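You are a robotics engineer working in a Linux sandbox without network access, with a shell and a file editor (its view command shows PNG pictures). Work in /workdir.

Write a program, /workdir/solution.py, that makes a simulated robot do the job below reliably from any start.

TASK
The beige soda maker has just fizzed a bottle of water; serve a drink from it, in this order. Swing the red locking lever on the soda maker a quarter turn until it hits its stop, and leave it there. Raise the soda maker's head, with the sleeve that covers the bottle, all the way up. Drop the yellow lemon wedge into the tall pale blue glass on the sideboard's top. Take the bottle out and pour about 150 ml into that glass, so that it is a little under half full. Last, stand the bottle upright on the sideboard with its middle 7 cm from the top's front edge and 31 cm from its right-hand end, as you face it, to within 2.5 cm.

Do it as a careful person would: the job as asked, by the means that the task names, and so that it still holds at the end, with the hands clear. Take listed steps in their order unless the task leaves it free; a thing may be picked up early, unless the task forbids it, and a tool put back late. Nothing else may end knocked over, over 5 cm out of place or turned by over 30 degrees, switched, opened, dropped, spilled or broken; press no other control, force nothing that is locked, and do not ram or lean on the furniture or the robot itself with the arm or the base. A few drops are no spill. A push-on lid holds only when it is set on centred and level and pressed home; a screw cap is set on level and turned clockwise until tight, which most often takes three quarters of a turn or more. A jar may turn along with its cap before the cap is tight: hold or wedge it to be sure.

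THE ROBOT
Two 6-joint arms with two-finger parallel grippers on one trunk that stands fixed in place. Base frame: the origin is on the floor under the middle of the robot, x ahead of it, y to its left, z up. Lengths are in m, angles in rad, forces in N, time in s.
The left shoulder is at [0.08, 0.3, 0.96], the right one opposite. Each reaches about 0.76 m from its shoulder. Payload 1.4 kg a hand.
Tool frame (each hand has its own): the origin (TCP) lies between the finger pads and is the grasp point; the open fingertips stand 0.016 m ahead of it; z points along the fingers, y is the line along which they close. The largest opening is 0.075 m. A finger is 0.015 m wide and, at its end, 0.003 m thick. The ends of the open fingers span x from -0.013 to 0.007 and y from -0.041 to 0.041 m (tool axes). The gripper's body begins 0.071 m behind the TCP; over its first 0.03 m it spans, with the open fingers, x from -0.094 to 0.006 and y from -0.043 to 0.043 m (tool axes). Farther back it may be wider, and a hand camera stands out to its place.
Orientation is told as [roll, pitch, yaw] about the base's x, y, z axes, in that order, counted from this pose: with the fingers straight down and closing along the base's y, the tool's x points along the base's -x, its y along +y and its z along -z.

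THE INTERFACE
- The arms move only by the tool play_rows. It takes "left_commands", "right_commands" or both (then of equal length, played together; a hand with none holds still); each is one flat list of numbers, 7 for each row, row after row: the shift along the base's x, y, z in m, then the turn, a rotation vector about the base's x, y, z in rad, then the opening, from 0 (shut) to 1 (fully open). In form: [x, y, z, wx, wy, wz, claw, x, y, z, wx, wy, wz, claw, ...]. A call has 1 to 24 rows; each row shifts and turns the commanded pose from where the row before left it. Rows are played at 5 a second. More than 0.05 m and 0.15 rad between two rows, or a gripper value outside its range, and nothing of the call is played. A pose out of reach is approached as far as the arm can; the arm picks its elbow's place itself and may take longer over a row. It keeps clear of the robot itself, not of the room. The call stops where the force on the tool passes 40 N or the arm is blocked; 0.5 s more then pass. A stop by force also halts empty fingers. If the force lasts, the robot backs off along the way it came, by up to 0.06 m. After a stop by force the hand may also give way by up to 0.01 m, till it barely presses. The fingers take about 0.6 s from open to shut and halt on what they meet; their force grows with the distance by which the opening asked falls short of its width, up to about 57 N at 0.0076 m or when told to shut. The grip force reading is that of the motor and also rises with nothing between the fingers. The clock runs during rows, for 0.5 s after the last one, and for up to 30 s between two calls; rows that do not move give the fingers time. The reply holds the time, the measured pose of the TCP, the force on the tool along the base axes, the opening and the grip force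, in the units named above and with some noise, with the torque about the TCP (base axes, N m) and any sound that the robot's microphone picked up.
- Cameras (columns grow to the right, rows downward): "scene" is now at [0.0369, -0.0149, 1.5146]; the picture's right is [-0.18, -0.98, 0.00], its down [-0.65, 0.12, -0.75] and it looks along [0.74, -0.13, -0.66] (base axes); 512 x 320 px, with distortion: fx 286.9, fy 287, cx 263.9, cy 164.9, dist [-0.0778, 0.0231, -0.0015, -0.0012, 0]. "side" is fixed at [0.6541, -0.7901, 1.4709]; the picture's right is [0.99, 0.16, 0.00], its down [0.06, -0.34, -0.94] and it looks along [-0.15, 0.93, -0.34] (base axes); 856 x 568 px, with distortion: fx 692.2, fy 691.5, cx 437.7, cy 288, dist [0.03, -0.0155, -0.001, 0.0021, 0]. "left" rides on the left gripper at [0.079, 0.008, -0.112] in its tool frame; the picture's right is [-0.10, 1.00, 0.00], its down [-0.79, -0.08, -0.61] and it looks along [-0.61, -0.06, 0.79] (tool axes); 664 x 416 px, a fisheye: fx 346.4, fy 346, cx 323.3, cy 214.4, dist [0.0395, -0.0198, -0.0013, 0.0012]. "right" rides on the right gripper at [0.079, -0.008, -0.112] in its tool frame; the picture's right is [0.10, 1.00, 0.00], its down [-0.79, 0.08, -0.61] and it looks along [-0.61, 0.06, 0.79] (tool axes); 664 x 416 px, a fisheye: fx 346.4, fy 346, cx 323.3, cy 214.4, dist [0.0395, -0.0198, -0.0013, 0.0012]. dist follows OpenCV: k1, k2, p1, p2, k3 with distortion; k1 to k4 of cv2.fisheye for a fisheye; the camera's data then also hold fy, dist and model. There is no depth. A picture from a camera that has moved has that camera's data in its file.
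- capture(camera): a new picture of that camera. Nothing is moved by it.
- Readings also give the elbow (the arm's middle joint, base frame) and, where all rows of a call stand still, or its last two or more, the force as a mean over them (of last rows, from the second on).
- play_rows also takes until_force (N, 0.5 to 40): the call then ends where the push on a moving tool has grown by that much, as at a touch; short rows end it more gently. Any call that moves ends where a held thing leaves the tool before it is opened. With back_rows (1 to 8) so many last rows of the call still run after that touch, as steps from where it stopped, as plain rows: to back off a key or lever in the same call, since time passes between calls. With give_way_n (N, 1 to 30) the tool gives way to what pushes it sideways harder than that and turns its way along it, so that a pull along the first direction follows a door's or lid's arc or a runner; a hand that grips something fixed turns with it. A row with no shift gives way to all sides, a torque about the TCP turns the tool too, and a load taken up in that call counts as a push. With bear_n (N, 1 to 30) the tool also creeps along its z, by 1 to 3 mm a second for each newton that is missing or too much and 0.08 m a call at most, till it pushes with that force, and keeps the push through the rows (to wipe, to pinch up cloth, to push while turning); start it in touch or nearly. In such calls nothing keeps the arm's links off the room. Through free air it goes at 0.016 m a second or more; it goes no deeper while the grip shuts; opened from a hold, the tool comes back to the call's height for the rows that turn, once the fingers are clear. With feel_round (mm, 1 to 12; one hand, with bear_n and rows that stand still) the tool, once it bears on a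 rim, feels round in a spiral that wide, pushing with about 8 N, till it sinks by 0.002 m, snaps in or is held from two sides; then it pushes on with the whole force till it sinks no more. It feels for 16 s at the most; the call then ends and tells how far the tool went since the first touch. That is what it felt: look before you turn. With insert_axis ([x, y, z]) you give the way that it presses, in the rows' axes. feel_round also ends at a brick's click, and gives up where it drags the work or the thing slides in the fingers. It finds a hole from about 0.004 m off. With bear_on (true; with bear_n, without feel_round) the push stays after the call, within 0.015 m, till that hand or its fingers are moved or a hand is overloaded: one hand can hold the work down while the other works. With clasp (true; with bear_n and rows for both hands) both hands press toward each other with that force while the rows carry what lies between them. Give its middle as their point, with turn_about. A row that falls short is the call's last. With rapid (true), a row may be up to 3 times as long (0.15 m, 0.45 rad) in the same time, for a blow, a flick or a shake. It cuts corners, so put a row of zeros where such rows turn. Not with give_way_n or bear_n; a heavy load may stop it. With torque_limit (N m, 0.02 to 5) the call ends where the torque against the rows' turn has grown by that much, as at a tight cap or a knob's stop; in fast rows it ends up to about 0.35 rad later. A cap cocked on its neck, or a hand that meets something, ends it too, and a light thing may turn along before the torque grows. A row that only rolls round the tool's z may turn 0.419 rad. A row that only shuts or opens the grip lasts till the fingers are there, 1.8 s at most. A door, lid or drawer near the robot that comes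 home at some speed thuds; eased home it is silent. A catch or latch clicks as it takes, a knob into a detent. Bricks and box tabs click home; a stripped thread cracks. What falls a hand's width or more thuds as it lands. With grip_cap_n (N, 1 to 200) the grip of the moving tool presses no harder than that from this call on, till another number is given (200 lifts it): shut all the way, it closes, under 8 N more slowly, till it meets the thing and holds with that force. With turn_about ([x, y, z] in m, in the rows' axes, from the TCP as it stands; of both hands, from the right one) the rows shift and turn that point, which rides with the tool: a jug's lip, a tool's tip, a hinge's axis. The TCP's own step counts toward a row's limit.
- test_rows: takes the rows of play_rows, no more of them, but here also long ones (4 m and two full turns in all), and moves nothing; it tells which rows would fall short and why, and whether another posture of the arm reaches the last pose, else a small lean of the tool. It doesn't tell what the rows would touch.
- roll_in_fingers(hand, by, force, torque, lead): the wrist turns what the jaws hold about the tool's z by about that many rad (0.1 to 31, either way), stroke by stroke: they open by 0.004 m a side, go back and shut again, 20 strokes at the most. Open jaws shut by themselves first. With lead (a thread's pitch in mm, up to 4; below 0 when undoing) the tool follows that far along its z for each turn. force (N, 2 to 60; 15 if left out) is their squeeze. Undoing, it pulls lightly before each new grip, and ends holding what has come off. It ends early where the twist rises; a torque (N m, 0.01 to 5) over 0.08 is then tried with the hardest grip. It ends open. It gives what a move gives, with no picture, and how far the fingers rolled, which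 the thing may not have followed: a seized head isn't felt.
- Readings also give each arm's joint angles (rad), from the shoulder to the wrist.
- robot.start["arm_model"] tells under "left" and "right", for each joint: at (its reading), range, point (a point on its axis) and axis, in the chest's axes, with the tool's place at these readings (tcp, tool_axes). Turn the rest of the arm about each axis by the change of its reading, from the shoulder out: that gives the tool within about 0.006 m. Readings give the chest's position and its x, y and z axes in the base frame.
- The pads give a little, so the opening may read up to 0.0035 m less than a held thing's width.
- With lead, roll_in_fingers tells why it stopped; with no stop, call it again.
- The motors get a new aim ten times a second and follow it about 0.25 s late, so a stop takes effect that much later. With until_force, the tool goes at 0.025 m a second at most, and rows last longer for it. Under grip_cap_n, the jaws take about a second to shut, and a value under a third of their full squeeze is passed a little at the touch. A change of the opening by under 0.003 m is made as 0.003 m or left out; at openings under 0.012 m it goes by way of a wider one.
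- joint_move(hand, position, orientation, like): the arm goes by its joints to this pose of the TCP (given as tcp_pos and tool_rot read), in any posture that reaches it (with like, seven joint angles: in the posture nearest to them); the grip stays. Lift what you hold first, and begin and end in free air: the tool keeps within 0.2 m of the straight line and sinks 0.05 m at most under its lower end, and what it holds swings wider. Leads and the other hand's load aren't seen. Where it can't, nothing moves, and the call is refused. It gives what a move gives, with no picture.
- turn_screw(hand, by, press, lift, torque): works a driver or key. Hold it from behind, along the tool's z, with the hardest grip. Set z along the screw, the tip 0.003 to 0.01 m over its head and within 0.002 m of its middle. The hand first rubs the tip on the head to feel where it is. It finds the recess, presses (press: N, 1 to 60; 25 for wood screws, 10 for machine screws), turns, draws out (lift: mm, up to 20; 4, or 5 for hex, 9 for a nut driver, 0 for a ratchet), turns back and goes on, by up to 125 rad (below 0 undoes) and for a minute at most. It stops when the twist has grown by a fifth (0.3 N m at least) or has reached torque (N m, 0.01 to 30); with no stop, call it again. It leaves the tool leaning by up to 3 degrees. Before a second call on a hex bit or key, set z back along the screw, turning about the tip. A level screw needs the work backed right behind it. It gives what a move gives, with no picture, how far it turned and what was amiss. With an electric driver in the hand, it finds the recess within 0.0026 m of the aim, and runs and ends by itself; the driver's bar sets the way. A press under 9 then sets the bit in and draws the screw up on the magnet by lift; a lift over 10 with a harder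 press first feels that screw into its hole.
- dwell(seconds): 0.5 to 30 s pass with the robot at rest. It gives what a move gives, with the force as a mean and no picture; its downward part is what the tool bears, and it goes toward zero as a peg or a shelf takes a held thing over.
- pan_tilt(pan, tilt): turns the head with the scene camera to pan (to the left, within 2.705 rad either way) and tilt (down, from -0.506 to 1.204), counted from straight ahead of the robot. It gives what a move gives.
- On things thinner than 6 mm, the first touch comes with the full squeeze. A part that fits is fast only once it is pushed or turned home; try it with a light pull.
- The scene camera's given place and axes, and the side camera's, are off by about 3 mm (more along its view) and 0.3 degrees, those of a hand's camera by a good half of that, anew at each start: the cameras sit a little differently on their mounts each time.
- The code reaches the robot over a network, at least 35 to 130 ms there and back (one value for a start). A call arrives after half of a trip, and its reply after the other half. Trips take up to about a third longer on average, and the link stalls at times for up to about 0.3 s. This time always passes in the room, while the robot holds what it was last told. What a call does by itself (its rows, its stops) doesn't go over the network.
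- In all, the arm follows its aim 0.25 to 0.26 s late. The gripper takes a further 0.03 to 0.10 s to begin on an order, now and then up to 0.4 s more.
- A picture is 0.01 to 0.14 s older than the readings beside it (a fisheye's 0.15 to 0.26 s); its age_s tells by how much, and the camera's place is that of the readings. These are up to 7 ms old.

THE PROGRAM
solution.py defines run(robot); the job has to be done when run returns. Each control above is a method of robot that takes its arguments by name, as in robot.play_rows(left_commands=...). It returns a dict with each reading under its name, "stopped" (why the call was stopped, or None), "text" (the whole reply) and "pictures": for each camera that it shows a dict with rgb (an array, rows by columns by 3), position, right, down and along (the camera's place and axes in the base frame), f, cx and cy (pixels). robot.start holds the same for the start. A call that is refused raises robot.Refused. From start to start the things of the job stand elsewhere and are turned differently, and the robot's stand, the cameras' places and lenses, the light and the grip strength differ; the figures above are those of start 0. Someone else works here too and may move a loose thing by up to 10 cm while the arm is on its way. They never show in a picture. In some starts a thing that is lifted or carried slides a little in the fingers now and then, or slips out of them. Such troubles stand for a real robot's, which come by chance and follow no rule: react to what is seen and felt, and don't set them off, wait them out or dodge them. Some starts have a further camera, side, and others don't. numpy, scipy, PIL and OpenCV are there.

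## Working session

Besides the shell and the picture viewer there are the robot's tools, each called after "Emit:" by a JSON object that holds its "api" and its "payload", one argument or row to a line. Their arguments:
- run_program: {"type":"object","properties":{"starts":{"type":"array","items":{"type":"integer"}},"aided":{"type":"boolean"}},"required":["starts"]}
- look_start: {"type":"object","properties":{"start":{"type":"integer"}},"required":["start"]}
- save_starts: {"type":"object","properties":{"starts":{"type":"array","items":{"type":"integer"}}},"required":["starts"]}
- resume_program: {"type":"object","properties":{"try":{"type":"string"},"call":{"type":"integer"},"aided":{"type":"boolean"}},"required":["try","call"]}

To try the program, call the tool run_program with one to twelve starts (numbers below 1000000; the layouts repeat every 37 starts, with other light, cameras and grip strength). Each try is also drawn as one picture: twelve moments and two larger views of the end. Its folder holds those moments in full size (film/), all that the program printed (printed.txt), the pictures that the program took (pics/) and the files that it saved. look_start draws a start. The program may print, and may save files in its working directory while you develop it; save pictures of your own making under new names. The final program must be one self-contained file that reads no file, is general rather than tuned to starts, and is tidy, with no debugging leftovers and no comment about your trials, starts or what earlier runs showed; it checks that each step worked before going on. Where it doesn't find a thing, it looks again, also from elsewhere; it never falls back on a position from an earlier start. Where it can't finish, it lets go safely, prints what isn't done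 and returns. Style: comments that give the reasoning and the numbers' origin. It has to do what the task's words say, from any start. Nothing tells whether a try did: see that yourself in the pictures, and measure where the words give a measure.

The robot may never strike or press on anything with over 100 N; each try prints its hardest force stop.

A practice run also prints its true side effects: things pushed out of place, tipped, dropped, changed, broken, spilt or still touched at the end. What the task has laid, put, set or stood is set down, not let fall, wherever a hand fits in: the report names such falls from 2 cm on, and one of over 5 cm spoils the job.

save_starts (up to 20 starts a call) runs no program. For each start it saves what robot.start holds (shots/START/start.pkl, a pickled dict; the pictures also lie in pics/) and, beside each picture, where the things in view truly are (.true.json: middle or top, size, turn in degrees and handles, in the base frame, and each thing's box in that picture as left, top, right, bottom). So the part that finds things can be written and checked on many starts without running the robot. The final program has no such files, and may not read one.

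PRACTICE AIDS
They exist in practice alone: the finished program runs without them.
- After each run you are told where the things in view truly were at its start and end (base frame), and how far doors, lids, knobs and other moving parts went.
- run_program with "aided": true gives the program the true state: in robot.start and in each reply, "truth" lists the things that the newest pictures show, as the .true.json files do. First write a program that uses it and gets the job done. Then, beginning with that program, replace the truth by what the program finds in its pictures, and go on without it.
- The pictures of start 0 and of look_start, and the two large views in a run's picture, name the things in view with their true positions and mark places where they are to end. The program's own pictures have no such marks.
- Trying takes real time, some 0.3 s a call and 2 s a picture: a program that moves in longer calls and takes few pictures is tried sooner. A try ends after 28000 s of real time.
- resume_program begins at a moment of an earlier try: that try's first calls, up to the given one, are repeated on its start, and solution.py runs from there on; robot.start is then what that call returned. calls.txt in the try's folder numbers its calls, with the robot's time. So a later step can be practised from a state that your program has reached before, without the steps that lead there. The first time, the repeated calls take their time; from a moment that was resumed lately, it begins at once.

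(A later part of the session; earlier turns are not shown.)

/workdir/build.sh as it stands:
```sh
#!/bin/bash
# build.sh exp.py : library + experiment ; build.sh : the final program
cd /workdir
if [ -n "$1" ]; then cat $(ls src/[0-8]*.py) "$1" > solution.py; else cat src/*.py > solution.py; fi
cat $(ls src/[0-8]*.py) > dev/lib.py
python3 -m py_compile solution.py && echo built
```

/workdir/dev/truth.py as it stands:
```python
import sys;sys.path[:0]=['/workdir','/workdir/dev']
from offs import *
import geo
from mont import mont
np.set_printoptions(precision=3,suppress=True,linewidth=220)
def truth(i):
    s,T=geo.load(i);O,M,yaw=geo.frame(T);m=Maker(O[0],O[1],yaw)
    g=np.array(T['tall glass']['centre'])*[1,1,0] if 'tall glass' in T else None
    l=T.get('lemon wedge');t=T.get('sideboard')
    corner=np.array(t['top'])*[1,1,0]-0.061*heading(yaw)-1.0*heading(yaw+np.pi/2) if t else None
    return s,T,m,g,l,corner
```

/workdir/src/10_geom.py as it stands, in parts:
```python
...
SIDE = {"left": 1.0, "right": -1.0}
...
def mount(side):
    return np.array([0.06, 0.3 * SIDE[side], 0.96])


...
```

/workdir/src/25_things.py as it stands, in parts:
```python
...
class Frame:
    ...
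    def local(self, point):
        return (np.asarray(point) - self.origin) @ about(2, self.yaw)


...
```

```bash
cd /workdir; cat dev/exp_common.py dev/e1.py
```

```text
import sys;sys.path[:0]=['/workdir','/workdir/dev']
from rec import Rec
from geo import frame
def setup(robot):
    global rec,arms,maker,rd
    rec=Rec(robot);rd=dict(robot.start);arms={s:Arm(rec,rd,s) for s in SIDE}
    st=rec.restored()
    if st:
        for k in SIDE:
            a=arms[k];a.__dict__.update(st[k])
            if 'lead' not in st[k]: a.lead=(a.told[0]-a.goal[0],a.told[1]@a.goal[1].T)
            if 'shift' in st[k]:
                p,R=a.read();a.error=np.subtract(*stance_of(k,[(p+a.shift,a.twist@R),(p,R)]));del a.shift,a.twist
        rec.say('restored')
    rec.snap=lambda:{k:{n:v for n,v in arms[k].__dict__.items() if n not in('robot','readings')} for k in SIDE}
    cap('scene')
    T=rec.T;c=T['soda maker catch'];h=T['soda maker head'];d=np.array(c['pivot'][:2])-h['handles'][0][:2]
    yaw=np.arctan2(d[1],d[0])-np.arctan2(-0.058,0.114)
    if abs(wrap(4*yaw+np.pi)%np.pi)<0.04 or abs(wrap(4*yaw+np.pi)%np.pi)>np.pi-0.04: yaw=deg(45*round(np.degrees(yaw)/45))
    o=np.array(c['pivot'])-about(2,yaw)@PIVOT
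    maker=Maker(o[0],o[1],yaw);maker.lever=deg(c['now']);maker.lift=0.135-h['now']
def cap(c,tag=None):
    if tag is not None: rec.tag=tag
    r=rec.capture(camera=c);rd.update(r);return r
def state(a,tag=''):
    p,R=a.read();T=rec.T
    rec.say(tag,a.side,'at',maker.local(a.pose()[0]),'err',((p-a.goal[0])*1000).round(1),np.degrees(turn_of(R@a.goal[1].T)).round(1),'lead',(a.lead[0]*1000).round(0),'F',a.value('force'),'gap',a.gap(),a.value('grasp_force'),'| lever',T['soda maker catch']['now'],'head',T['soda maker head']['now'])
def fix(a,tag='',bottle=True):
    rec.tag=tag;v=a.look();D=maker.solids(bottle=bottle)
    f=seek(v,lambda x:as_seen(D,v.eye,x),np.zeros(6),np.r_[[0.008]*3,[0.05]*3],44)
    if f.score>0.55: a.learn(v,f.x)
    rec.say('fix',tag,round(f.score,2),len(f.hits),'err',errs(a))
def world(bottle=True):
    g=rec.T['tall glass']['centre']
    B=maker.body_blocks()+maker.head_blocks()+maker.lever_blocks()+[post(g,0.036,TOP,0.99),block(maker.place([0.04,0.6,0]),maker.yaw,0.25,1.0,0,TOP),block(maker.place([0.17,0.67,0]),maker.yaw,0.2,0.5,0,1.25)]
    return B+(bottle_blocks(maker.place([0,0,BASE_TOP])) if bottle else [])

def st(a,tag): cap('scene',tag);state(a,tag)
def fix_head(a,tag='',bottle=True):
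    rec.tag=tag;v=a.look();best=None
    for lift in np.arange(0,0.136,0.015):
        f=seek(v,lambda x:as_seen(maker.solids(lift=x[6],bottle=bottle),v.eye,x),np.r_[np.zeros(6),lift],np.r_[[0.005]*3,[0.03]*3,0.008],24,scales=(1.0,),rolls=(0.0,),tries=1)
        if best is None or f.score>best.score: best=f
    rec.say('fixhead',tag,round(best.score,2),'lift',best.x[6].round(4),'true',round(0.135-rec.T['soda maker head']['now'],4))
    if best.score>0.5: a.learn(v,best.x);maker.lift=best.x[6]
def errs(a): return (a.error*[57.3,1000,1000,57.3,57.3,57.3]).round(1),((a.pose()[0]-a.read()[0])*1000).round(1)
def bot(tag):
    b=rec.T['soda bottle'];rec.say(tag,'bottle',b['centre'],'tilt',b['tilt'],b['foot_top_z'],rec.T['tall glass']['centre'])
def ring(r,z): return lathe((r,z),(r,z+0.0003))
def gfix(a,g,tag,spread=(0.004,0.02),reach=20):
    rec.tag=tag;v=a.look()
    G={'clear glass':g+lathe((0.0317,TOP),(0.036,0.99)),'clear rim':g+ring(0.036,0.99),'clear in':g+ring(0.0337,0.99)}
    f=seek(v,lambda x:as_seen(G,v.eye,x),np.zeros(6),np.repeat(spread,3),reach,**({} if reach>20 else dict(scales=(1,),rolls=(0,),tries=1)))
    if f.score>0.55: a.learn(v,f.x)
    rec.say('gfix',tag,round(f.score,2),len(f.hits),errs(a));bot(tag)
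def run(robot):
    setup(robot);a=arms['right']
    p,R=a.true(a.goal);back=-unit(R[:,2]*[1,1,0]);a.follow([(p+0.005*back,R)],0.03,1);a.trim(0.001)
    a.set_gap(0,grip_cap_n=200);cap('right','shut');state(a,'shut');bot('shut')
    p,R=a.pose();a.goal=a.read();a.push_at=R.T@(-0.14*UP);mouth=R.T@(maker.place([0,0,1.104])-p);rec.say('mouth',mouth)
    rows=a.rows_through([(p,R)],0.03,4.0*UP)+a.rows_through([(p+0.035*back,R)],0.04,4.8*UP)+a.rows_through([(p+0.12*back+0.035*UP,R)],0.08,5.5*UP)
    a.play(rows)
    g=np.array(rec.T['tall glass']['centre']);g[2]=0
    yaw=bearing('right',g);out=heading(yaw+np.pi/2);axis=np.cross(UP,out);R0=aim(yaw+deg(25),deg(8))
    def at(th,short,high):
        R=turn(deg(th)*axis)@R0;return g-short*out+(0.99+high)*UP-R@mouth,R
    p1=at(0,0.07,0.17);p1=(p1[0]-0.08*heading(yaw),p1[1])
    way=[(p+0.12*back+0.07*UP,R),p1,at(30,0.05,0.15),at(55,0.03,0.11),at(72,0.018,0.07)]
    rec.say(joints_for('right',a.as_read(way))[1])
    a.carry(way);gfix(a,g,'r72',(0.01,0.05),60)
    a.carry([at(79,0.014,0.05)]);gfix(a,g,'r79')
    for th in (83,86,88,89.5,90.5):
        a.carry([at(th,0.013,0.045)]);gfix(a,g,f'r{th}')
    for k in range(3):
        rd.update(rec.dwell(seconds=0.5));gfix(a,g,f'h{k}')
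        if k==1: cap('side')
    a.carry([at(78,0.013,0.05)],4.2*UP);gfix(a,g,'b78');rd.update(rec.dwell(seconds=0.5));gfix(a,g,'b78');cap('side');cap('scene')
    goal=np.array([0.52,0.07,0]);Rg=aim(bearing('right',goal),deg(8))
    def over(h): return goal+(TOP+0.23+h)*UP-Rg@mouth,Rg
    a.carry([at(55,0.03,0.11),at(30,0.05,0.15),p1,(over(0.05)[0]-0.06*heading(deg(20)),Rg),over(0.04)]);fix(a,'over',False);state(a,'over');bot('over');cap('scene');cap('side')
    a.carry([over(0.02)]);fix(a,'low',False);state(a,'low');bot('low')
    a.follow([over(-0.002)],0.03,0,push=4.2*UP) if 0 else None
    a.play(a.rows_through([over(-0.002)],0.04)+a.rows_through([over(-0.002)],0.04,1.5*UP)+a.rows_through([over(-0.002)],0.04,-0.5*UP));fix(a,'down',False);state(a,'down');bot('down')
    a.set_gap(0.075);cap('right','open');state(a,'open');bot('open')
    p,R=a.pose();a.follow([(p-0.1*unit(R[:,2]*[1,1,0])+0.02*UP,R)],0.1,1,push=0*UP);cap('right','off');bot('off');cap('scene');cap('side')
```

```bash
cd /workdir; cat dev/lev5.py dev/t_fill.py dev/lever_search.py dev/t_scene.py; cat dev/offs.py | head -30; cat geo.py mont.py dev/show.py
```

```text
from lev4 import *
from scipy.ndimage import gaussian_filter1d as gf
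M,M2=pickle.load(open('/tmp/M.pkl','rb'))
def score(m,ref=None):
    L=m[:,:,0]
    if ref is not None: L=L-ref[:,:,0]
    L=gf(L,1.5,axis=1,mode='wrap');S=gf(L,1.6,axis=0)
    def sh(k): return S[np.clip(np.arange(len(H))+k,0,len(H)-1)]
    near=np.abs(psi)<deg(55);far=np.abs(psi)>deg(115)
    step=np.clip(sh(-7)-S,-0.04,0.04);line=np.clip(np.minimum(sh(-7),sh(7))-S,-0.03,0.03)
    return step[:,near].mean(1),line[:,near].mean(1),line[:,far].mean(1)
def peaks(s):
    k=[i for i in range(1,len(s)-1) if s[i]>=s[max(i-8,0):i+9].max() and H[i]<0.945];k.sort(key=lambda i:-s[i]);return ' '.join(f'{H[i]:.4f}:{s[i]*1000:3.0f}' for i in k[:2])
for D in(M,M2):
    for n in D:
        a,b,c=score(D[n][0]);c2=np.max([np.roll(c,k) for k in(2,4,6)],0)
        print(n,'step',peaks(a),'| line',peaks(b),'| far',peaks(c),'| all',peaks(a+b+c2))
from t_scene import *
from scipy.ndimage import gaussian_filter1d as gf
H=np.arange(0.885,1.04,0.001);psi=np.radians(np.arange(-180,180,4))
ims=[]
for i in range(40):
    s,T,m,g,l,c=truth(i);v=scene_view(s);M,x=find_maker(v);v.correct(x[:3],turn(x[3:]))
    d=v.eye-M.origin;b=np.arctan2(d[1],d[0]);r=0.039
    P=M.origin+np.stack([r*np.cos(b+psi)+0*H[:,None],r*np.sin(b+psi)+0*H[:,None],H[:,None]+0*psi],-1)
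    t=v.sample(v.pixel(P));near=np.abs(psi)<deg(55)
    L=t[:,near,0];st=np.clip(L[:-8]-L[8:],-0.1,0.1).mean(1);k=np.argsort(-st)
    k2=[j for j in k if abs(j-k[0])>10][0]
    p=[j for j in range(1,len(st)-1) if st[j]>0.7*st.max() and abs(j-k[0])<10]
    print(i,round(np.mean(H[np.array(p)+4]),3),round(st[k[0]],3),'|',round(H[k2+4],3),round(st[k2],3), 'start hands',np.round(s['left_tcp_pos'],2),np.round(s['right_tcp_pos'],2))
    q=v.pixel(M.origin+0.98*UP).astype(int);ims.append(cv2.resize(v.rgb[q[1]-45:q[1]+45,q[0]-25:q[0]+25,::-1],None,fx=3,fy=3,interpolation=cv2.INTER_CUBIC))
mont(ims[:36],12,'/workdir/v/a.png',1)
# pour model
z=np.arange(0.004,0.23,0.001);x=np.arange(-0.04,0.04,0.0005)
for wall,rn in((0.001,0.0145),(0.0015,0.013)):
  r=np.interp(z,[0,SHOULDER_H,NECK_H,0.23],[0.04-wall,0.04-wall,rn,rn]);w=2*np.sqrt(np.maximum(r[:,None]**2-x**2,0))*0.001*0.0005*1e6
  print([(th,round(w[(z[:,None]-0.23)*np.cos(deg(th))-(x-rn)*np.sin(deg(th))<0].sum())) for th in(0,60,65,70,75,78,80,82,84,85,86,88,89,90,92)])
import sys;sys.path[:0]=['/workdir','/workdir/dev']
exec(open('/workdir/src/10_geom.py').read())
from geo import load,frame
def maker_blocks(O,yaw):
    M=about(2,yaw);W=lambda a,b:O+M@[a,b,0]
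    return [block(W(0.1075,0),yaw,0.05,0.05,0.86,1.3,0.028),block(W(0.003,0),yaw,0.053,0.04,1.104,1.156,0.025),post(W(0.005,0),0.022,1.15,1.163),
      block(W(-0.06,0),yaw,0.015,0.025,1.122,1.133),post(O,0.04,0.87,1.06),post(O,0.025,1.06,1.11),block(W(0.075,-0.055),yaw,0.032,0.014,1.14,1.153)]
def flag_blocks(O,yaw,th):
    M=about(2,yaw);piv=O+M@[0.05,-0.058,0];u=M@about(2,th)@[0,-1,0]
    return [block(piv+0.006*u,yaw+th,0.004,0.024,1.173,1.197)],[block(piv-0.017*u,yaw+th,0.005,0.023,1.156,1.168)]
def push(O,yaw,R,gap,sign,r,ths):
    M=about(2,yaw);piv=O+M@[0.05,-0.058,1.188];tip=finger_points(gap,sign,[0.016]);out=[]
    if gap==0: tip=np.r_[tip,finger_points(gap,-sign,[0.016])]
    V=tip@R.T
    for th in ths:
        u=M@about(2,th)@[0,-1,0];n=np.cross(UP,u)*np.sign(r)
        w=np.exp(V@n/0.001);v=(w@V)/w.sum();v[2]=V[:,2].mean()
        out.append((piv+r*u-0.004*n-v,R))
    return out
def best(side,O,yaw,r,ths):
    res=[];B=maker_blocks(O,yaw);az0=bearing(side,O+about(2,yaw)@[0.05,-0.058,0])
    for da in deg(np.arange(-40,41,10)):
      for pitch in deg([-20,-10,0,10,20]):
        for roll in deg([-90,-45,0,45,90]):
          for gap,sign in ((0,1),(0.075,1),(0.075,-1)):
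            R=aim(az0+da,pitch,roll);ps=push(O,yaw,R,gap,sign,r,ths);Q,sp=joints_for(side,ps)
            if sp.min()<0.006: continue
            hb=hand_balls(side,gap);c=clearance(side,Q,hb,B).min()
            if c<0: continue
            far=hb[hb[:,2]<0]
            for (p,R),th in zip(ps,ths):
                f,l=flag_blocks(O,yaw,th);P=p+far[:,:3]@R.T
                c=min(c,(distance_to(f,P)-far[:,3]).min()+0.004,(distance_to(l,P)-far[:,3]).min()+0.004)
            res.append((min(c,sp.min()),c,sp.min(),round(np.degrees(az0+da-yaw)),round(np.degrees(pitch)),round(np.degrees(roll)),gap,sign))
    res.sort(reverse=True)
    return [tuple(round(x*1000) for x in r[:3])+r[3:] for r in res[:2]]
for i in (0,2,11,13,19,28,5,1,20):
    s,T=load(i);O,M,yaw=frame(T)
    for side in SIDE:
        a=best(side,O,yaw,0.021,deg([0,30,60,90]));b=best(side,O,yaw,0.021,deg([0,30,55]));c=best(side,O,yaw,-0.012,deg([45,70,90]))
        if a or b or c: print(i,side,'A',a,'| A55',b[:1],'| B',c)
from truth import *
import time
def scene_view(s):
    v=View(s['pictures']['scene'])
    for k in SIDE:
        a=Arm(None,dict(s),k);P,R,links=links_at(k,a.joints());B=a.balls()
        C=np.vstack([np.c_[P[0]+B[:,:3]@R[0].T,B[:,3]],np.c_[links[0],LINK_RADII]])
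        for *c,r in C:
            cv2.circle(v.hidden,tuple(int(x) for x in v.pixel(c)),int((r+0.015)*v.f/max((c-v.eye)@v.axes[2],0.1)),1,-1)
    return v
if __name__=='__main__':
  EE=[]
  for i in range(40):
    s,T,m,g,l,c=truth(i);v=scene_view(s);t=time.time();M,x=find_maker(v);v.correct(x[:3],turn(x[3:]));t1=time.time()
    top=find_top(v,M);t2=time.time()
    if top is None: print(i,'no top');continue
    a,b=np.meshgrid(np.arange(0.03,0.48,0.008),np.arange(0.03,0.9,0.008));S=top.place(np.stack([a,b,0*a],-1).reshape(-1,3))
    L=M.local(S);S=S[(L[:,1]<-0.085)|((L[:,0]<-0.09)&(L[:,1]<0.35))]
    G=find_glass(v,S);t3=time.time()
    ok=lambda p:(0<top.local(p)[0]<0.5 and 0<top.local(p)[1] and M.local(p)[1]<0.42)
    Lm=find_lemon(v,ok);t4=time.time()
    E=lambda p,q:'-' if p is None or q is None else ((M.local(p)-m.local(q))[:2]*1000).round(0)
    if c is not None: EE.append(E(top.origin,c))
    print(i,(m.local(M.origin)[:2]*1000).round(0),round(np.degrees(M.yaw-m.yaw),1),'| top',E(top.origin,c),round(np.degrees(top.yaw-m.yaw),1),'| glass',E(G,g),'| lemon',E(Lm and Lm.origin,l and l['centre']),Lm and l and round((np.degrees(Lm.yaw)-l['yaw']+90)%180-90),np.diff([t,t1,t2,t3,t4]).round(1))
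  print(np.mean(EE,0),np.std(EE,0))
import sys,pickle,glob;sys.path[:0]=['/workdir','/workdir/dev']
from lib import *
np.set_printoptions(precision=1,suppress=True,linewidth=200)
def maker_of(T):
    c=T['soda maker catch'];h=T['soda maker head'];d=np.array(c['pivot'][:2])-h['handles'][0][:2]
    yaw=np.arctan2(d[1],d[0])-np.arctan2(-0.058,0.114)
    if abs(wrap(4*yaw+np.pi)%np.pi)<0.04 or abs(wrap(4*yaw+np.pi)%np.pi)>np.pi-0.04: yaw=deg(45*round(np.degrees(yaw)/45))
    o=np.array(c['pivot'])-about(2,yaw)@PIVOT
    m=Maker(o[0],o[1],yaw);m.lever=deg(c['now']);m.lift=0.135-h['now'];return m
class Fake:
    def __init__(s,c): s.c=c
    def capture(s,camera): return {'pictures':{camera:s.c['cam']}}
def arm_of(c): return Arm(Fake(c),dict(c['read']),c['name'])
if __name__=='__main__':
  out=[]
  for f in sorted(glob.glob('/workdir/runs/*/cap*_left_*.pkl')+glob.glob('/workdir/runs/*/cap*_right_*.pkl')):
    c=pickle.load(open(f,'rb'))
    if 'soda maker head' not in c['T'] or 'soda maker catch' not in c['T']: continue
    try: a=arm_of(c);m=maker_of(c['T'])
    except Exception as e: continue
    v=a.look();D=m.solids()
    fit=seek(v,lambda x:as_seen(D,v.eye,x),np.zeros(6),np.r_[[0.015]*3,[0.05]*3],70)
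    if fit.score<0.56 or len(fit.hits)<200: continue
    a.learn(v,fit.x);q,qt=joints_for(a.side,[a.read(),a.pose()])[0]
    out.append((f.split('/')[-2].split('start')[1],a.side,q,a.read(),a.pose(),np.array(a.value('force')),f))
    print(f.split('/')[-2][:3],out[-1][0],a.side[0],f.split('_')[-1][:-4].ljust(7),round(fit.score,2),'q',np.degrees(q).round(0),'d',np.degrees(qt-q),'sh',a.shift*1000,flush=True)
  pickle.dump(out,open('/tmp/offs.pkl','wb'))
import numpy as np,cv2,pickle,json,glob
def proj(cam,P):
    P=np.atleast_2d(np.asarray(P,float))
    d=P-np.asarray(cam['position'])
    x=d@np.asarray(cam['right']);y=d@np.asarray(cam['down']);z=d@np.asarray(cam['along'])
    k=cam['dist']
    if cam['model']=='fisheye':
        r=np.hypot(x,y)+1e-12;th=np.arctan2(r,z);t2=th*th
        td=th*(1+t2*(k[0]+t2*(k[1]+t2*(k[2]+t2*k[3]))))
        u,v=x/r*td,y/r*td
    else:
        a,b=x/z,y/z;r2=a*a+b*b
        s=1+r2*(k[0]+r2*(k[1]+r2*k[4]))
        u=a*s+2*k[2]*a*b+k[3]*(r2+2*a*a);v=b*s+k[2]*(r2+2*b*b)+2*k[3]*a*b
    return np.stack([cam['f']*u+cam['cx'],cam['fy']*v+cam['cy']],-1)
def ray(cam,uv):
    uv=np.atleast_2d(np.asarray(uv,float))
    u=(uv[:,0]-cam['cx'])/cam['f'];v=(uv[:,1]-cam['cy'])/cam['fy'];k=cam['dist']
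    if cam['model']=='fisheye':
        td=np.hypot(u,v)+1e-12;th=td.copy()
        for _ in range(12):
            t2=th*th;th=td/(1+t2*(k[0]+t2*(k[1]+t2*(k[2]+t2*k[3]))))
        d=np.stack([u/td*np.sin(th),v/td*np.sin(th),np.cos(th)],-1)
    else:
        a,b=u.copy(),v.copy()
        for _ in range(20):
            r2=a*a+b*b;s=1+r2*(k[0]+r2*(k[1]+r2*k[4]))
            a,b=(u-2*k[2]*a*b-k[3]*(r2+2*a*a))/s,(v-k[2]*(r2+2*b*b)-2*k[3]*a*b)/s
        d=np.stack([a,b,np.ones_like(a)],-1)
    D=d@np.array([cam['right'],cam['down'],cam['along']])
    return D/np.linalg.norm(D,axis=1,keepdims=True)
def load(i):
    s=pickle.load(open(f'/workdir/shots/{i}/start.pkl','rb'));T={}
    for f in glob.glob(f'/workdir/shots/{i}/pics/*.true.json'):
        for t in json.load(open(f))['things']: T[t['name']]=t
    return s,T
def frame(T):
    # maker frame: origin under the bottle on the floor, a = toward the back, b = to the left
    B=np.array(T['soda bottle']['centre']);C=np.array(T['soda maker catch']['pivot'])
    d=C[:2]-B[:2];ang=np.arctan2(d[1],d[0])-np.arctan2(-0.058,0.05)
    ang=np.radians(45*round(np.degrees(ang)/45))
    R=np.array([[np.cos(ang),-np.sin(ang),0],[np.sin(ang),np.cos(ang),0],[0,0,1]])
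    return np.array([B[0],B[1],0]),R,ang
def rect(cam,O,U,V,ur,vr,res):
    us=np.arange(ur[0],ur[1],res);vs=np.arange(vr[1],vr[0],-res)
    uu,vv=np.meshgrid(us,vs)
    P=np.asarray(O)+uu[...,None]*np.asarray(U)+vv[...,None]*np.asarray(V)
    p=proj(cam,P.reshape(-1,3)).reshape(*uu.shape,2).astype(np.float32)
    return cv2.remap(cam['rgb'][:,:,::-1].copy(),p[...,0],p[...,1],cv2.INTER_CUBIC)
def grid(im,ur,vr,res,step=0.01,lab=2):
    im=im.copy();ov=im.copy()
    for k in range(int(np.ceil(ur[0]/step)),int(ur[1]/step)+1):
        x=int(round((k*step-ur[0])/res));cv2.line(ov,(x,0),(x,im.shape[0]),(0,255,0) if k%lab==0 else (0,160,160),1)
        if k%lab==0: cv2.putText(im,f'{k*step*1000:.0f}',(x+1,10),0,0.35,(0,255,255),1);cv2.putText(ov,f'{k*step*1000:.0f}',(x+1,10),0,0.35,(0,255,255),1)
    for k in range(int(np.ceil(vr[0]/step)),int(vr[1]/step)+1):
        y=int(round((vr[1]-k*step)/res));cv2.line(ov,(0,y),(im.shape[1],y),(0,255,0) if k%lab==0 else (0,160,160),1)
        if k%lab==0: cv2.putText(im,f'{k*step*1000:.0f}',(1,y-1),0,0.35,(0,255,255),1);cv2.putText(ov,f'{k*step*1000:.0f}',(1,y-1),0,0.35,(0,255,255),1)
    return cv2.addWeighted(im,0.75,ov,0.25,0)
import sys,cv2,numpy as np
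def mont(files,cols,out,scale=1.0,labels=None):
    ims=[cv2.imread(f) if isinstance(f,str) else f for f in files]
    ims=[cv2.resize(i,None,fx=scale,fy=scale,interpolation=cv2.INTER_AREA if scale<1 else cv2.INTER_CUBIC) for i in ims]
    h=max(i.shape[0] for i in ims);w=max(i.shape[1] for i in ims)
    rows=(len(ims)+cols-1)//cols
    M=np.zeros((rows*h,cols*w,3),np.uint8)
    for k,i in enumerate(ims):
        y,x=k//cols*h,k%cols*w
        M[y:y+i.shape[0],x:x+i.shape[1]]=i
        if labels: cv2.putText(M,str(labels[k]),(x+4,y+18),0,0.6,(0,255,0),2)
    cv2.imwrite(out,M)
import sys,glob,pickle
sys.path[:0]=['/workdir','/workdir/dev']
from mont import *
from geo import *
def show(files,cols=3,scale=0.8,out='/workdir/v/a.png'):
    ims=[];L=[]
    for f in files:
        c=pickle.load(open(f,'rb'));im=c['cam']['rgb'][:,:,::-1].copy()
        if c['name'] in('left','right'): im=im[::-1,::-1].copy()
        if im.shape[1]!=664: im=cv2.resize(im,(664,int(664*im.shape[0]/im.shape[1])))
        ims.append(im);L.append(f.split('/')[-1][3:-4])
    mont(ims,cols,out,scale,L)
if __name__=='__main__':
    d=glob.glob(f'/workdir/runs/{sys.argv[1]}*')[0];fs=sorted(glob.glob(d+'/cap*.pkl'))
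    if len(sys.argv)>2 and sys.argv[2]!='all': fs=[f for f in fs if int(f.split('/')[-1][3:].split('_')[0]) in eval(sys.argv[2]+',')] 
    show(fs,int(sys.argv[3]) if len(sys.argv)>3 else 3,float(sys.argv[4]) if len(sys.argv)>4 else 0.8)
```

View /workdir/start0/pics/000_scene.png

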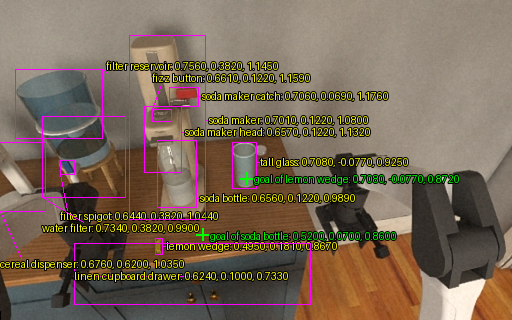

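View /workdir/start0/pics/000_side.png

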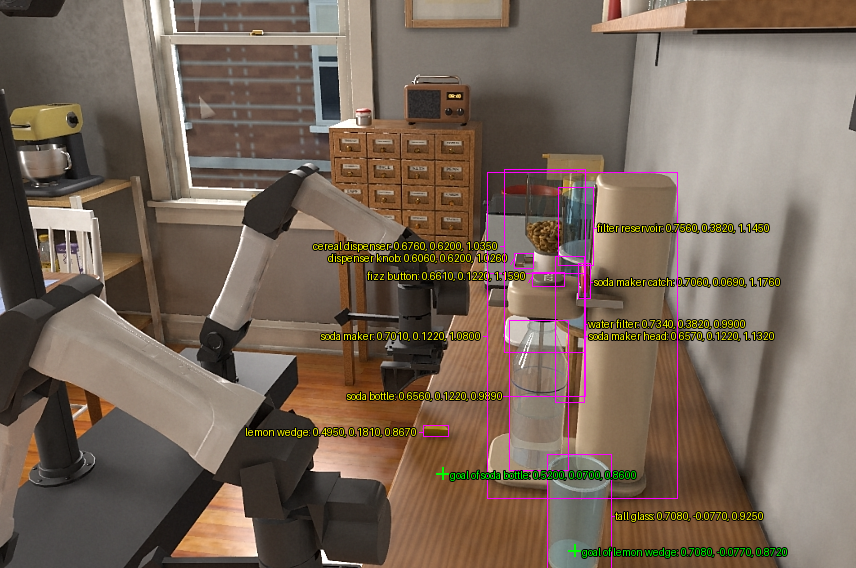

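```bash
cd /workdir; ./build.sh dev/exp_common.py; cat dev/lev4.py; cat > /tmp/lay.py <<'E'
import sys;sys.path[:0]=['/workdir','/workdir/dev']
from truth import *
for i in range(37):
    s,T,m,g,l,c=truth(i)
    goal=T.get('goal of soda bottle')
    f=lambda p:'   None    ' if p is None else '%5.2f %5.2f'%tuple(p[:2])
    print('%2d'%i,'yaw %4d'%round(np.degrees(m.yaw)),'maker',f(m.origin),'glass',f(g),'loc',f(None if g is None else m.local(g)),'lemon',f(l and l['centre']),'loc',f(l and m.local(l['centre'])),l and round((l['yaw']-np.degrees(m.yaw)+90)%180-90),'corner',f(None if c is None else m.local(c)),'side' in s['pictures'], [round(np.linalg.norm((m.origin-mount(k))[:2]),2) for k in SIDE],g is not None and [round(np.linalg.norm((g-mount(k))[:2]),2) for k in SIDE])
print(T.keys())
E
python3 /tmp/lay.py | sed 's/np.float64//g'
```

```text
built
from lev import *
H=np.arange(0.862,0.975,0.0005);psi=np.radians(np.arange(-180,180,3))
def maps(run,ns,x0):
  M={}
  for n in ns:
    c=load(run,n);a=arm_of(c);v=a.look();g=np.array(c['T']['tall glass']['centre'])*[1,1,0]
    G={'clear glass':g+lathe((0.0317,TOP),(0.036,0.99)),'clear rim':g+ring(0.036,0.99),'clear in':g+ring(0.0337,0.99)}
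    if x0 is None or len(M)==0:
        f=seek(v,lambda x:as_seen(G,v.eye,x),np.zeros(6) if x0 is None else x0,np.r_[[0.015]*3,[0.05]*3],70,tries=5);x0=f.x
    f=seek(v,lambda x:as_seen(G,v.eye,x),x0,np.r_[[0.003]*3,[0.015]*3],14,scales=(1,),rolls=(0,),tries=2);x0=f.x
    a.learn(v,f.x)
    d=v.eye-g;b=np.arctan2(d[1],d[0]);r=np.interp(H,[0.864,0.99],[0.0287,0.0335])
    P=g+np.stack([r[:,None]*np.cos(b+psi),r[:,None]*np.sin(b+psi),H[:,None]+0*psi],-1)
    M[n]=v.sample(v.pixel(P));print(n,c['tag'],c['read']['time_s'],round(f.score,2),f.x,v.eye-g)
    q=v.pixel(g+0.925*UP).astype(int);M[n]=(M[n],v.rgb[max(q[1]-80,0):q[1]+80,q[0]-110:q[0]+110,::-1][::-1,::-1])
  return M
if __name__=='__main__':
    M=maps('034',(5,6,7,8,9,10,11,13,14,15),None);M2=maps('032',(7,8,9,12,13,14,15,18),np.r_[0.0105,-0.0005,-0.009,-0.054,0.054,-0.013])
    pickle.dump((M,M2),open('/tmp/M.pkl','wb'))
    ns=list(M)[2:]
    top=np.hstack([np.clip(128+(M[n][0][::-1,:,0]-np.median(M[n][0][:,:,0]))*600,0,255) for n in ns])
    top=cv2.cvtColor(cv2.resize(top.astype(np.uint8),(1760,400)),cv2.COLOR_GRAY2BGR)
    ims=[np.clip((cv2.resize(M[n][1],(440,320),interpolation=cv2.INTER_CUBIC)-110.)*2.5+128,0,255).astype(np.uint8) for n in ns]
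    cv2.imwrite('/workdir/v/a.png',np.vstack([top,np.hstack(ims[:4]),np.hstack(ims[4:])]))
 0 yaw    0 maker  0.66  0.12 glass  0.71 -0.08 loc  0.05 -0.20 lemon  0.49  0.18 loc -0.16  0.06 3 corner -0.21 -0.36 True [(0.62), (0.73)] [(0.75), (0.69)]
 1 yaw  -45 maker  0.64  0.03 glass  0.45  0.06 loc -0.15 -0.11 lemon  0.65  0.27 loc -0.17  0.18 66 corner -0.28 -0.31 True [(0.64), (0.66)] [(0.46), (0.53)]
 2 yaw    0 maker  0.66  0.14 glass  0.54 -0.05 loc -0.11 -0.19 lemon  0.53  0.37 loc -0.13  0.23 22 corner    None     True [(0.62), (0.74)] [(0.6), (0.54)]
 3 yaw    0 maker  0.66  0.14 glass  0.53 -0.10 loc -0.12 -0.23 lemon  0.51  0.40 loc -0.15  0.27 25 corner    None     True [(0.62), (0.74)] [(0.61), (0.51)]
 4 yaw    0 maker  0.66  0.02 glass  0.59 -0.11 loc -0.06 -0.13 lemon  0.48  0.17 loc -0.18  0.14 -9 corner -0.21 -0.26 True [(0.66), (0.68)] [(0.67), (0.57)]
 5 yaw    0 maker  0.66  0.06 glass  0.55 -0.10 loc -0.11 -0.16 lemon  0.53  0.09 loc -0.13  0.03 88 corner    None     True [(0.64), (0.7)] [(0.63), (0.52)]
 6 yaw    0 maker  0.66  0.08 glass  0.68 -0.10 loc  0.02 -0.18 lemon  0.47  0.25 loc -0.19  0.17 60 corner -0.21 -0.22 True [(0.63), (0.71)] [(0.74), (0.65)]
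 7 yaw  -45 maker  0.64 -0.01 glass  0.51 -0.18 loc  0.04 -0.22 lemon  0.61  0.17 loc -0.14  0.11 45 corner -0.21 -0.39 True [(0.65), (0.65)] [(0.66), (0.46)]
 8 yaw  -45 maker  0.67 -0.01 glass  0.62 -0.16 loc  0.07 -0.14 lemon  0.70  0.15 loc -0.09  0.13 0 corner -0.33 -0.31 True [(0.68), (0.68)] [(0.73), (0.58)]
 9 yaw    0 maker  0.66  0.14 glass  0.62 -0.04 loc -0.04 -0.18 lemon  0.49  0.38 loc -0.17  0.24 -84 corner -0.21 -0.38 True [(0.62), (0.74)] [(0.66), (0.62)]
10 yaw  -45 maker  0.72 -0.20 glass  0.41 -0.27 loc -0.17 -0.27 lemon  0.72  0.07 loc -0.20  0.19 -9 corner -0.30 -0.31 True [(0.83), (0.67)] [(0.67), (0.35)]
11 yaw    0 maker  0.69  0.12 glass  0.65 -0.14 loc -0.04 -0.26 lemon  0.48  0.21 loc -0.21  0.09 -44 corner -0.24 -0.31 True [(0.66), (0.76)] [(0.73), (0.61)]
12 yaw  -45 maker  0.69 -0.03 glass  0.59 -0.18 loc  0.04 -0.18 lemon  0.68  0.20 loc -0.17  0.15 -29 corner -0.21 -0.36 True [(0.71), (0.69)] [(0.72), (0.55)]
13 yaw    0 maker  0.71  0.17 glass  0.54 -0.04 loc -0.17 -0.21 lemon  0.53  0.34 loc -0.17  0.17 72 corner -0.21 -0.41 True [(0.66), (0.8)] [(0.58), (0.54)]
14 yaw    0 maker  0.71 -0.07 glass  0.67 -0.20 loc -0.04 -0.13 lemon  0.58 -0.02 loc -0.13  0.04 3 corner -0.21 -0.23 True [(0.74), (0.69)] [(0.78), (0.62)]
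15 yaw    0 maker  0.66  0.09 glass  0.66 -0.12 loc  0.01 -0.21 lemon  0.54  0.19 loc -0.12  0.10 22 corner    None     True [(0.63), (0.71)] [(0.73), (0.63)]
16 yaw    0 maker  0.66  0.03 glass  0.63 -0.17 loc -0.02 -0.20 lemon  0.53  0.22 loc -0.12  0.19 -48 corner    None     True [(0.65), (0.68)] [(0.74), (0.59)]
17 yaw    0 maker  0.66 -0.02 glass  0.67 -0.22 loc  0.02 -0.20 lemon  0.52  0.16 loc -0.13  0.18 -25 corner -0.21 -0.27 True [(0.68), (0.66)] [(0.8), (0.62)]
18 yaw    0 maker  0.66  0.15 glass  0.50 -0.12 loc -0.16 -0.27 lemon  0.51  0.15 loc -0.15  0.00 4 corner    None     True [(0.61), (0.75)] [(0.61), (0.48)]
19 yaw    0 maker  0.66  0.12 glass  0.58 -0.09 loc -0.08 -0.21 lemon  0.56  0.23 loc -0.09  0.12 89 corner    None     True [(0.62), (0.73)] [(0.65), (0.56)]
20 yaw  -45 maker  0.59 -0.49 glass  0.46 -0.58 loc -0.03 -0.15 lemon  0.62 -0.34 loc -0.08  0.13 0 corner -0.31 -0.31 True [(0.95), (0.56)] [(0.97), (0.49)]
21 yaw  -45 maker  0.67 -0.00 glass  0.44  0.01 loc -0.18 -0.15 lemon  0.70  0.15 loc -0.09  0.13 0 corner -0.33 -0.31 True [(0.68), (0.68)] [(0.47), (0.49)]
22 yaw    0 maker  0.66  0.01 glass  0.51 -0.09 loc -0.15 -0.10 lemon  0.56  0.26 loc -0.10  0.25 8 corner -0.21 -0.25 True [(0.66), (0.67)] [(0.6), (0.5)]
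23 yaw    0 maker  0.66  0.03 glass  0.62 -0.18 loc -0.03 -0.21 lemon  0.57  0.12 loc -0.09  0.09 19 corner -0.21 -0.27 True [(0.66), (0.68)] [(0.74), (0.57)]
24 yaw  -45 maker  0.63  0.04 glass  0.49  0.00 loc -0.07 -0.12 lemon  0.55  0.20 loc -0.17  0.06 -63 corner -0.27 -0.31 True [(0.63), (0.66)] [(0.52), (0.53)]
25 yaw  -45 maker  0.66 -0.14 glass  0.36 -0.23 loc -0.15 -0.28 lemon  0.64  0.12 loc -0.20  0.17 65 corner -0.31 -0.31 True [(0.74), (0.62)] [(0.61), (0.31)]
26 yaw    0 maker  0.66  0.15 glass  0.72 -0.08 loc  0.07 -0.23 lemon  0.54  0.34 loc -0.12  0.20 81 corner    None     True [(0.62), (0.74)] [(0.76), (0.7)]
27 yaw    0 maker  0.71  0.17 glass  0.55 -0.04 loc -0.15 -0.21 lemon  0.52  0.20 loc -0.19  0.03 89 corner -0.26 -0.31 True [(0.66), (0.8)] [(0.6), (0.56)]
28 yaw    0 maker  0.66  0.10 glass  0.63 -0.10 loc -0.03 -0.20 lemon  0.56  0.14 loc -0.09  0.04 -86 corner    None     True [(0.63), (0.72)] [(0.7), (0.6)]
29 yaw    0 maker  0.66  0.09 glass  0.58 -0.12 loc -0.08 -0.20 lemon  0.51  0.32 loc -0.14  0.24 -36 corner    None     True [(0.63), (0.71)] [(0.66), (0.55)]
30 yaw    0 maker  0.66 -0.01 glass  0.51 -0.19 loc -0.15 -0.18 lemon  0.50  0.20 loc -0.15  0.21 60 corner -0.21 -0.23 True [(0.67), (0.66)] [(0.67), (0.46)]
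31 yaw    0 maker  0.66  0.11 glass  0.48 -0.08 loc -0.18 -0.19 lemon  0.50  0.15 loc -0.16  0.04 14 corner -0.21 -0.40 True [(0.63), (0.72)] [(0.57), (0.47)]
32 yaw    0 maker  0.66  0.06 glass  0.58 -0.27 loc -0.08 -0.33 lemon  0.51  0.13 loc -0.14  0.07 27 corner -0.21 -0.40 True [(0.64), (0.7)] [(0.77), (0.52)]
33 yaw  -45 maker  0.67 -0.01 glass  0.46 -0.10 loc -0.09 -0.21 lemon  0.71  0.15 loc -0.09  0.13 0 corner -0.33 -0.31 True [(0.69), (0.68)] [(0.57), (0.45)]
34 yaw  -45 maker  0.66  0.00 glass  0.44 -0.05 loc -0.12 -0.19 lemon  0.69  0.16 loc -0.09  0.13 0 corner -0.31 -0.31 True [(0.67), (0.67)] [(0.52), (0.46)]
35 yaw  -45 maker  0.68 -0.01 glass  0.43 -0.05 loc -0.14 -0.20 lemon  0.58  0.18 loc -0.20  0.07 -38 corner -0.24 -0.31 True [(0.69), (0.68)] [(0.51), (0.45)]
36 yaw    0 maker  0.66  0.17 glass  0.49 -0.05 loc -0.16 -0.22 lemon  0.54  0.37 loc -0.11  0.20 -59 corner -0.21 -0.36 True [(0.61), (0.76)] [(0.55), (0.5)]
dict_keys(['soda maker catch', 'soda maker head', 'lemon wedge', 'tall glass', 'soda bottle', 'sideboard', 'linen cupboard drawer', 'filter spigot', 'water filter', 'fizz button', 'soda maker', 'dispenser knob'])
```

```bash
cd /workdir; ls runs/034_start23 | head -50; cat runs/034_start23/printed.txt | head -30; head -c 2500 runs/034_start23/raw.txt; echo; cat runs/034_start23/log.txt | cut -c1-260 | head -70
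```

```text
calls.txt
cap01_scene_.pkl
cap02_right_shut.pkl
cap03_right_r72.pkl
cap04_right_r79.pkl
cap05_right_r83.pkl
cap06_right_r86.pkl
cap07_right_r88.pkl
cap08_right_r89.5.pkl
cap09_right_r90.5.pkl
cap10_right_h0.pkl
cap11_right_h1.pkl
cap12_side_h1.pkl
cap13_right_h2.pkl
cap14_right_b78.pkl
cap15_right_b78.pkl
cap16_side_b78.pkl
cap17_scene_b78.pkl
cap18_right_over.pkl
cap19_scene_over.pkl
cap20_side_over.pkl
cap21_right_low.pkl
cap22_right_down.pkl
cap23_right_open.pkl
cap24_right_off.pkl
cap25_scene_off.pkl
cap26_side_off.pkl
film
film.png
log.txt
pics
printed.txt
raw.txt
solution.py
states.pkl
1 capture {'camera': 'scene'} taken
2 play_rows {'right_commands': 2} time_s: 241.9 | left_tcp_pos: [0.3427, 0.3017, 1.0615] | left_tool_rot: [0.049, -1.185, -0.04] | left_force: [0.7, -0.5, 0.9] | left_ft_torque: [-0.01, -0.05, -0.02] | left_finger_gap: 0.0746 | left_grasp_force: 0.0 | left_joint angles: [0.005, -0.808, 0.0, 2.419, 0.346, 1.587, -0.014] | left_elbow: [-0.1108, 0.301, 1.1429] | right_tcp_pos: [0.6196, -0.007, 1.1112] | right_tool_rot: [2.903, -1.359, -2.417] | right_force: [4.8, 3.8, -0.8] | right_ft_torque: [-0.04, 0.04, 0.06] | right_finger_gap: 0.075 | right_grasp_force: 0.1 | right_joint angles: [0.478, 0.513, 0.0, 1.639, -0.787, 1.569, 0.051] | right_elbow: [0.1928, -0.231, 1.1899] | right joints allow a turn about the tool's z of: [1.92, -2.094] | chest position: [0.0001, 0.0001, 0.96] | chest axes: [[1.0, 0.0, 0.0], [0.0, 1.0, 0.0], [0.0, 0.0, 1.0]] | head pan, tilt: [-0.291, 0.803]
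3 play_rows {'right_commands': 1} time_s: 242.8 | left_tcp_pos: [0.3427, 0.3018, 1.0615] | left_tool_rot: [0.049, -1.185, -0.04] | left_force: [-0.3, -0.7, 2.9] | left_ft_torque: [-0.03, -0.04, -0.01] | left_finger_gap: 0.0746 | left_grasp_force: 0.1 | left_joint angles: [0.005, -0.808, 0.0, 2.419, 0.346, 1.587, -0.014] | left_elbow: [-0.1108, 0.301, 1.1429] | right_tcp_pos: [0.6196, -0.009, 1.114] | right_tool_rot: [2.929, -1.356, -2.445] | right_force: [0.6, 0.6, 0.2] | right_ft_torque: [0.01, 0.12, 0.02] | right_finger_gap: 0.075 | right_grasp_force: 0.0 | right_joint angles: [0.475, 0.51, 0.0, 1.639, -0.787, 1.569, 0.047] | right_elbow: [0.1919, -0.2322, 1.1912] | right joints allow a turn about the tool's z of: [1.92, -1.92] | chest position: [0.0001, 0.0001, 0.96] | chest axes: [[1.0, 0.0, 0.0], [0.0, 1.0, 0.0], [0.0, 0.0, 1.0]] | head pan, tilt: [-0.291, 0.803]
4 play_rows {'right_commands': 1} time_s: 243.6 | left_tcp_pos: [0.3427, 0.3017, 1.0614] | left_tool_rot: [0.049, -1.185, -0.04] | left_force: [0.0, 0.1, 1.0] | left_ft_torque: [-0.03, -0.07, 0.02] | left_finger_gap: 0.0746 | left_grasp_force: 0.0 | left_joint angles: [0.005, -0.808, 0.0, 2.419, 0.346, 1.587, -0.014] | left_elbow: [-0.1108, 0.301, 1.1429] | right_tcp_pos: [0.6193, -0.0083, 1.1145] | right_tool_rot: [2.939, -1.354, -2.461] | right_force: [3.4, 0.8, 0.7] | right_ft_torque: [-0.02, 0.13, 0.04] | right_finger_gap: 0.075 | right_grasp_force: 0.1 | right_joint angles: [0.478, 0.51, 0.0, 1.641, -0.791, 1.576, 0.044] | right_elbow: [0.1921, -0.231, 1.1899] | right joints allow a tu
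[0 240s w0] restored
[7 246s w25] shut right at [-0.0079 -0.0007  1.0941] err [-0.4  0.2  0.7] [-0.  -0.1 -0.1] lead [-1. -2. 11.] F [3.4, 1.3, -1.1] gap 0.0349 57.2 | lever 90.0 head 0.0002
[7 246s w25] shut bottle [0.641, -0.004, 0.989] tilt 0 [0.874, 1.104] [0.622, -0.183, 0.925]
[7 246s w25] mouth [-0.0087 -0.0011  0.0092]
[8 249s w34] [0.0895 0.0698 0.083  0.1025 0.0801]
[18 258s w75] gfix r72 0.69 392 (array([-0.1, 13.5, -2.7,  4.5, -0.3, -2.7]), array([  6.7,  -1. , -18.4]))
[18 258s w75] r72 bottle [0.65, -0.303, 1.024] tilt 70 [0.941, 1.108] [0.622, -0.183, 0.925]
[20 260s w81] gfix r79 0.62 299 (array([-0.1, 13.2, -2.5,  4.5, -0.1, -2.8]), array([  6.2,  -1.1, -17.9]))
[20 260s w81] r79 bottle [0.649, -0.307, 1.018] tilt 77 [0.946, 1.091] [0.622, -0.183, 0.925]
[22 261s w94] gfix r83 0.58 277 (array([-0.2, 13.3, -2.7,  4.6, -0.1, -2.8]), array([  6.1,  -1. , -18.6]))
[22 261s w94] r83 bottle [0.649, -0.307, 1.023] tilt 81 [0.958, 1.087] [0.622, -0.183, 0.925]
[24 262s w115] gfix r86 0.6 263 (array([-0.2, 13.1, -2.7,  4.4, -0.1, -2.8]), array([  6.4,  -1.5, -17.9]))
[24 262s w115] r86 bottle [0.65, -0.308, 1.029] tilt 84 [0.97, 1.087] [0.622, -0.183, 0.925]
[26 263s w142] gfix r88 0.64 258 (array([ 0. , 14.8,  1.3,  4.9, -0.6, -3. ]), array([  7.1,  -0.5, -15.5]))
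[26 263s w142] r88 bottle [0.651, -0.308, 1.034] tilt 87 [0.979, 1.088] [0.622, -0.183, 0.925]
[28 264s w175] gfix r89.5 0.65 252 (array([-0. , 14.1,  1.5,  4.7, -0.6, -2.8]), array([  6.8,  -1. , -15. ]))
[28 264s w175] r89.5 bottle [0.651, -0.308, 1.034] tilt 88 [0.982, 1.086] [0.622, -0.183, 0.925]
[30 266s w212] gfix r90.5 0.67 239 (array([ 0. , 15.1,  1.2,  4.9, -0.9, -2.8]), array([  7.5,  -0.8, -15.9]))
[30 266s w212] r90.5 bottle [0.652, -0.309, 1.038] tilt 89 [0.989, 1.087] [0.622, -0.183, 0.925]
[32 267s w254] gfix h0 0.66 244 (array([ 0.1, 15.3,  1.3,  4.9, -0.9, -2.8]), array([  7.6,  -0.7, -15.8]))
[32 267s w254] h0 bottle [0.652, -0.309, 1.038] tilt 89 [0.989, 1.087] [0.622, -0.183, 0.925]
[34 269s w303] gfix h1 0.65 244 (array([ 0.1, 15. ,  1.8,  4.9, -0.9, -2.7]), array([  7.3,  -0.7, -15.4]))
[34 269s w303] h1 bottle [0.652, -0.309, 1.039] tilt 89 [0.99, 1.087] [0.622, -0.183, 0.925]
[37 270s w345] gfix h2 0.66 245 (array([ 0.2, 15.6,  1.2,  5. , -1.1, -2.8]), array([  7.6,   0.3, -16.2]))
[37 270s w345] h2 bottle [0.653, -0.308, 1.039] tilt 89 [0.991, 1.087] [0.622, -0.183, 0.925]
[39 272s w384] gfix b78 0.67 325 (array([ 0.9, 16.7,  0.2,  5.3, -1.7, -3.2]), array([  7.7,   4.6, -18.6]))
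[39 272s w384] b78 bottle [0.651, -0.302, 1.013] tilt 75 [0.939, 1.088] [0.622, -0.183, 0.925]
[41 273s w420] gfix b78 0.65 322 (array([ 0.9, 16.5,  0.2,  5.3, -1.7, -3.3]), array([  7.7,   4.5, -18.5]))
[41 273s w420] b78 bottle [0.651, -0.302, 1.013] tilt 75 [0.939, 1.088] [0.622, -0.183, 0.925]
[56 285s w520] fix over 0.71 410 err (array([-0. ,  9.7, -2. ,  4.9, -0.9, -2.4]), array([ 10.3,   2.1, -23.1]))
[56 285s w520] over right at [-0.1106  0.09    1.1239] err [-0.6 -2.8  4.3] [-0.6  1.7  0.4] lead [-1. -2. 11.] F [-6.5, -6.4, -6.5] gap 0.0347 56.9 | lever 90.0 head 0.0002
[56 285s w520] over bottle [0.523, 0.062, 1.022] tilt 3 [0.904, 1.139] [0.622, -0.183, 0.925]
[60 287s w531] fix low 0.71 391 err (array([-0.4,  9.1,  1.5,  5. , -0.5, -2. ]), array([ 11. ,  -0.1, -20.1]))
[60 287s w531] low right at [-0.1055  0.0955  1.1092] err [ 0.6 -3.1  6.1] [-0.7  1.6  0.5] lead [-1. -2. 11.] F [-1.3, -1.9, -2.0] gap 0.0347 56.5 | lever 90.0 head 0.0002
[60 287s w531] low bottle [0.527, 0.068, 1.003] tilt 2 [0.886, 1.12] [0.622, -0.183, 0.925]
[62 289s w541] fix down 0.75 373 err (array([-0.4,  7.1,  5.1,  5.1, -0.5, -1.9]), array([  9.2,  -0.9, -16.8]))
[62 289s w541] down right at [-0.1099  0.099   1.0832] err [-1.8 -2.1  1.8] [-0.9  1.3  0.9] lead [-1. -2. 11.] F [0.4, 0.6, 0.3] gap 0.0347 56.7 | lever 90.0 head 0.0002
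[62 289s w541] down bottle [0.525, 0.07, 0.976] tilt 2 [0.86, 1.092] [0.622, -0.183, 0.925]
[64 291s w548] open right at [-0.1092  0.0993  1.0844] err [-1.4 -1.8  3. ] [-0.6  0.9  0.9] lead [-1. -2. 11.] F [0.4, -0.5, 2.3] gap 0.0747 0.1 | lever 90.0 head 0.0002
[64 291s w548] open bottle [0.528, 0.072, 0.975] tilt 0 [0.86, 1.09] [0.622, -0.183, 0.925]
[66 293s w554] off bottle [0.528, 0.072, 0.975] tilt 0 [0.86, 1.09] [0.622, -0.183, 0.925]
```

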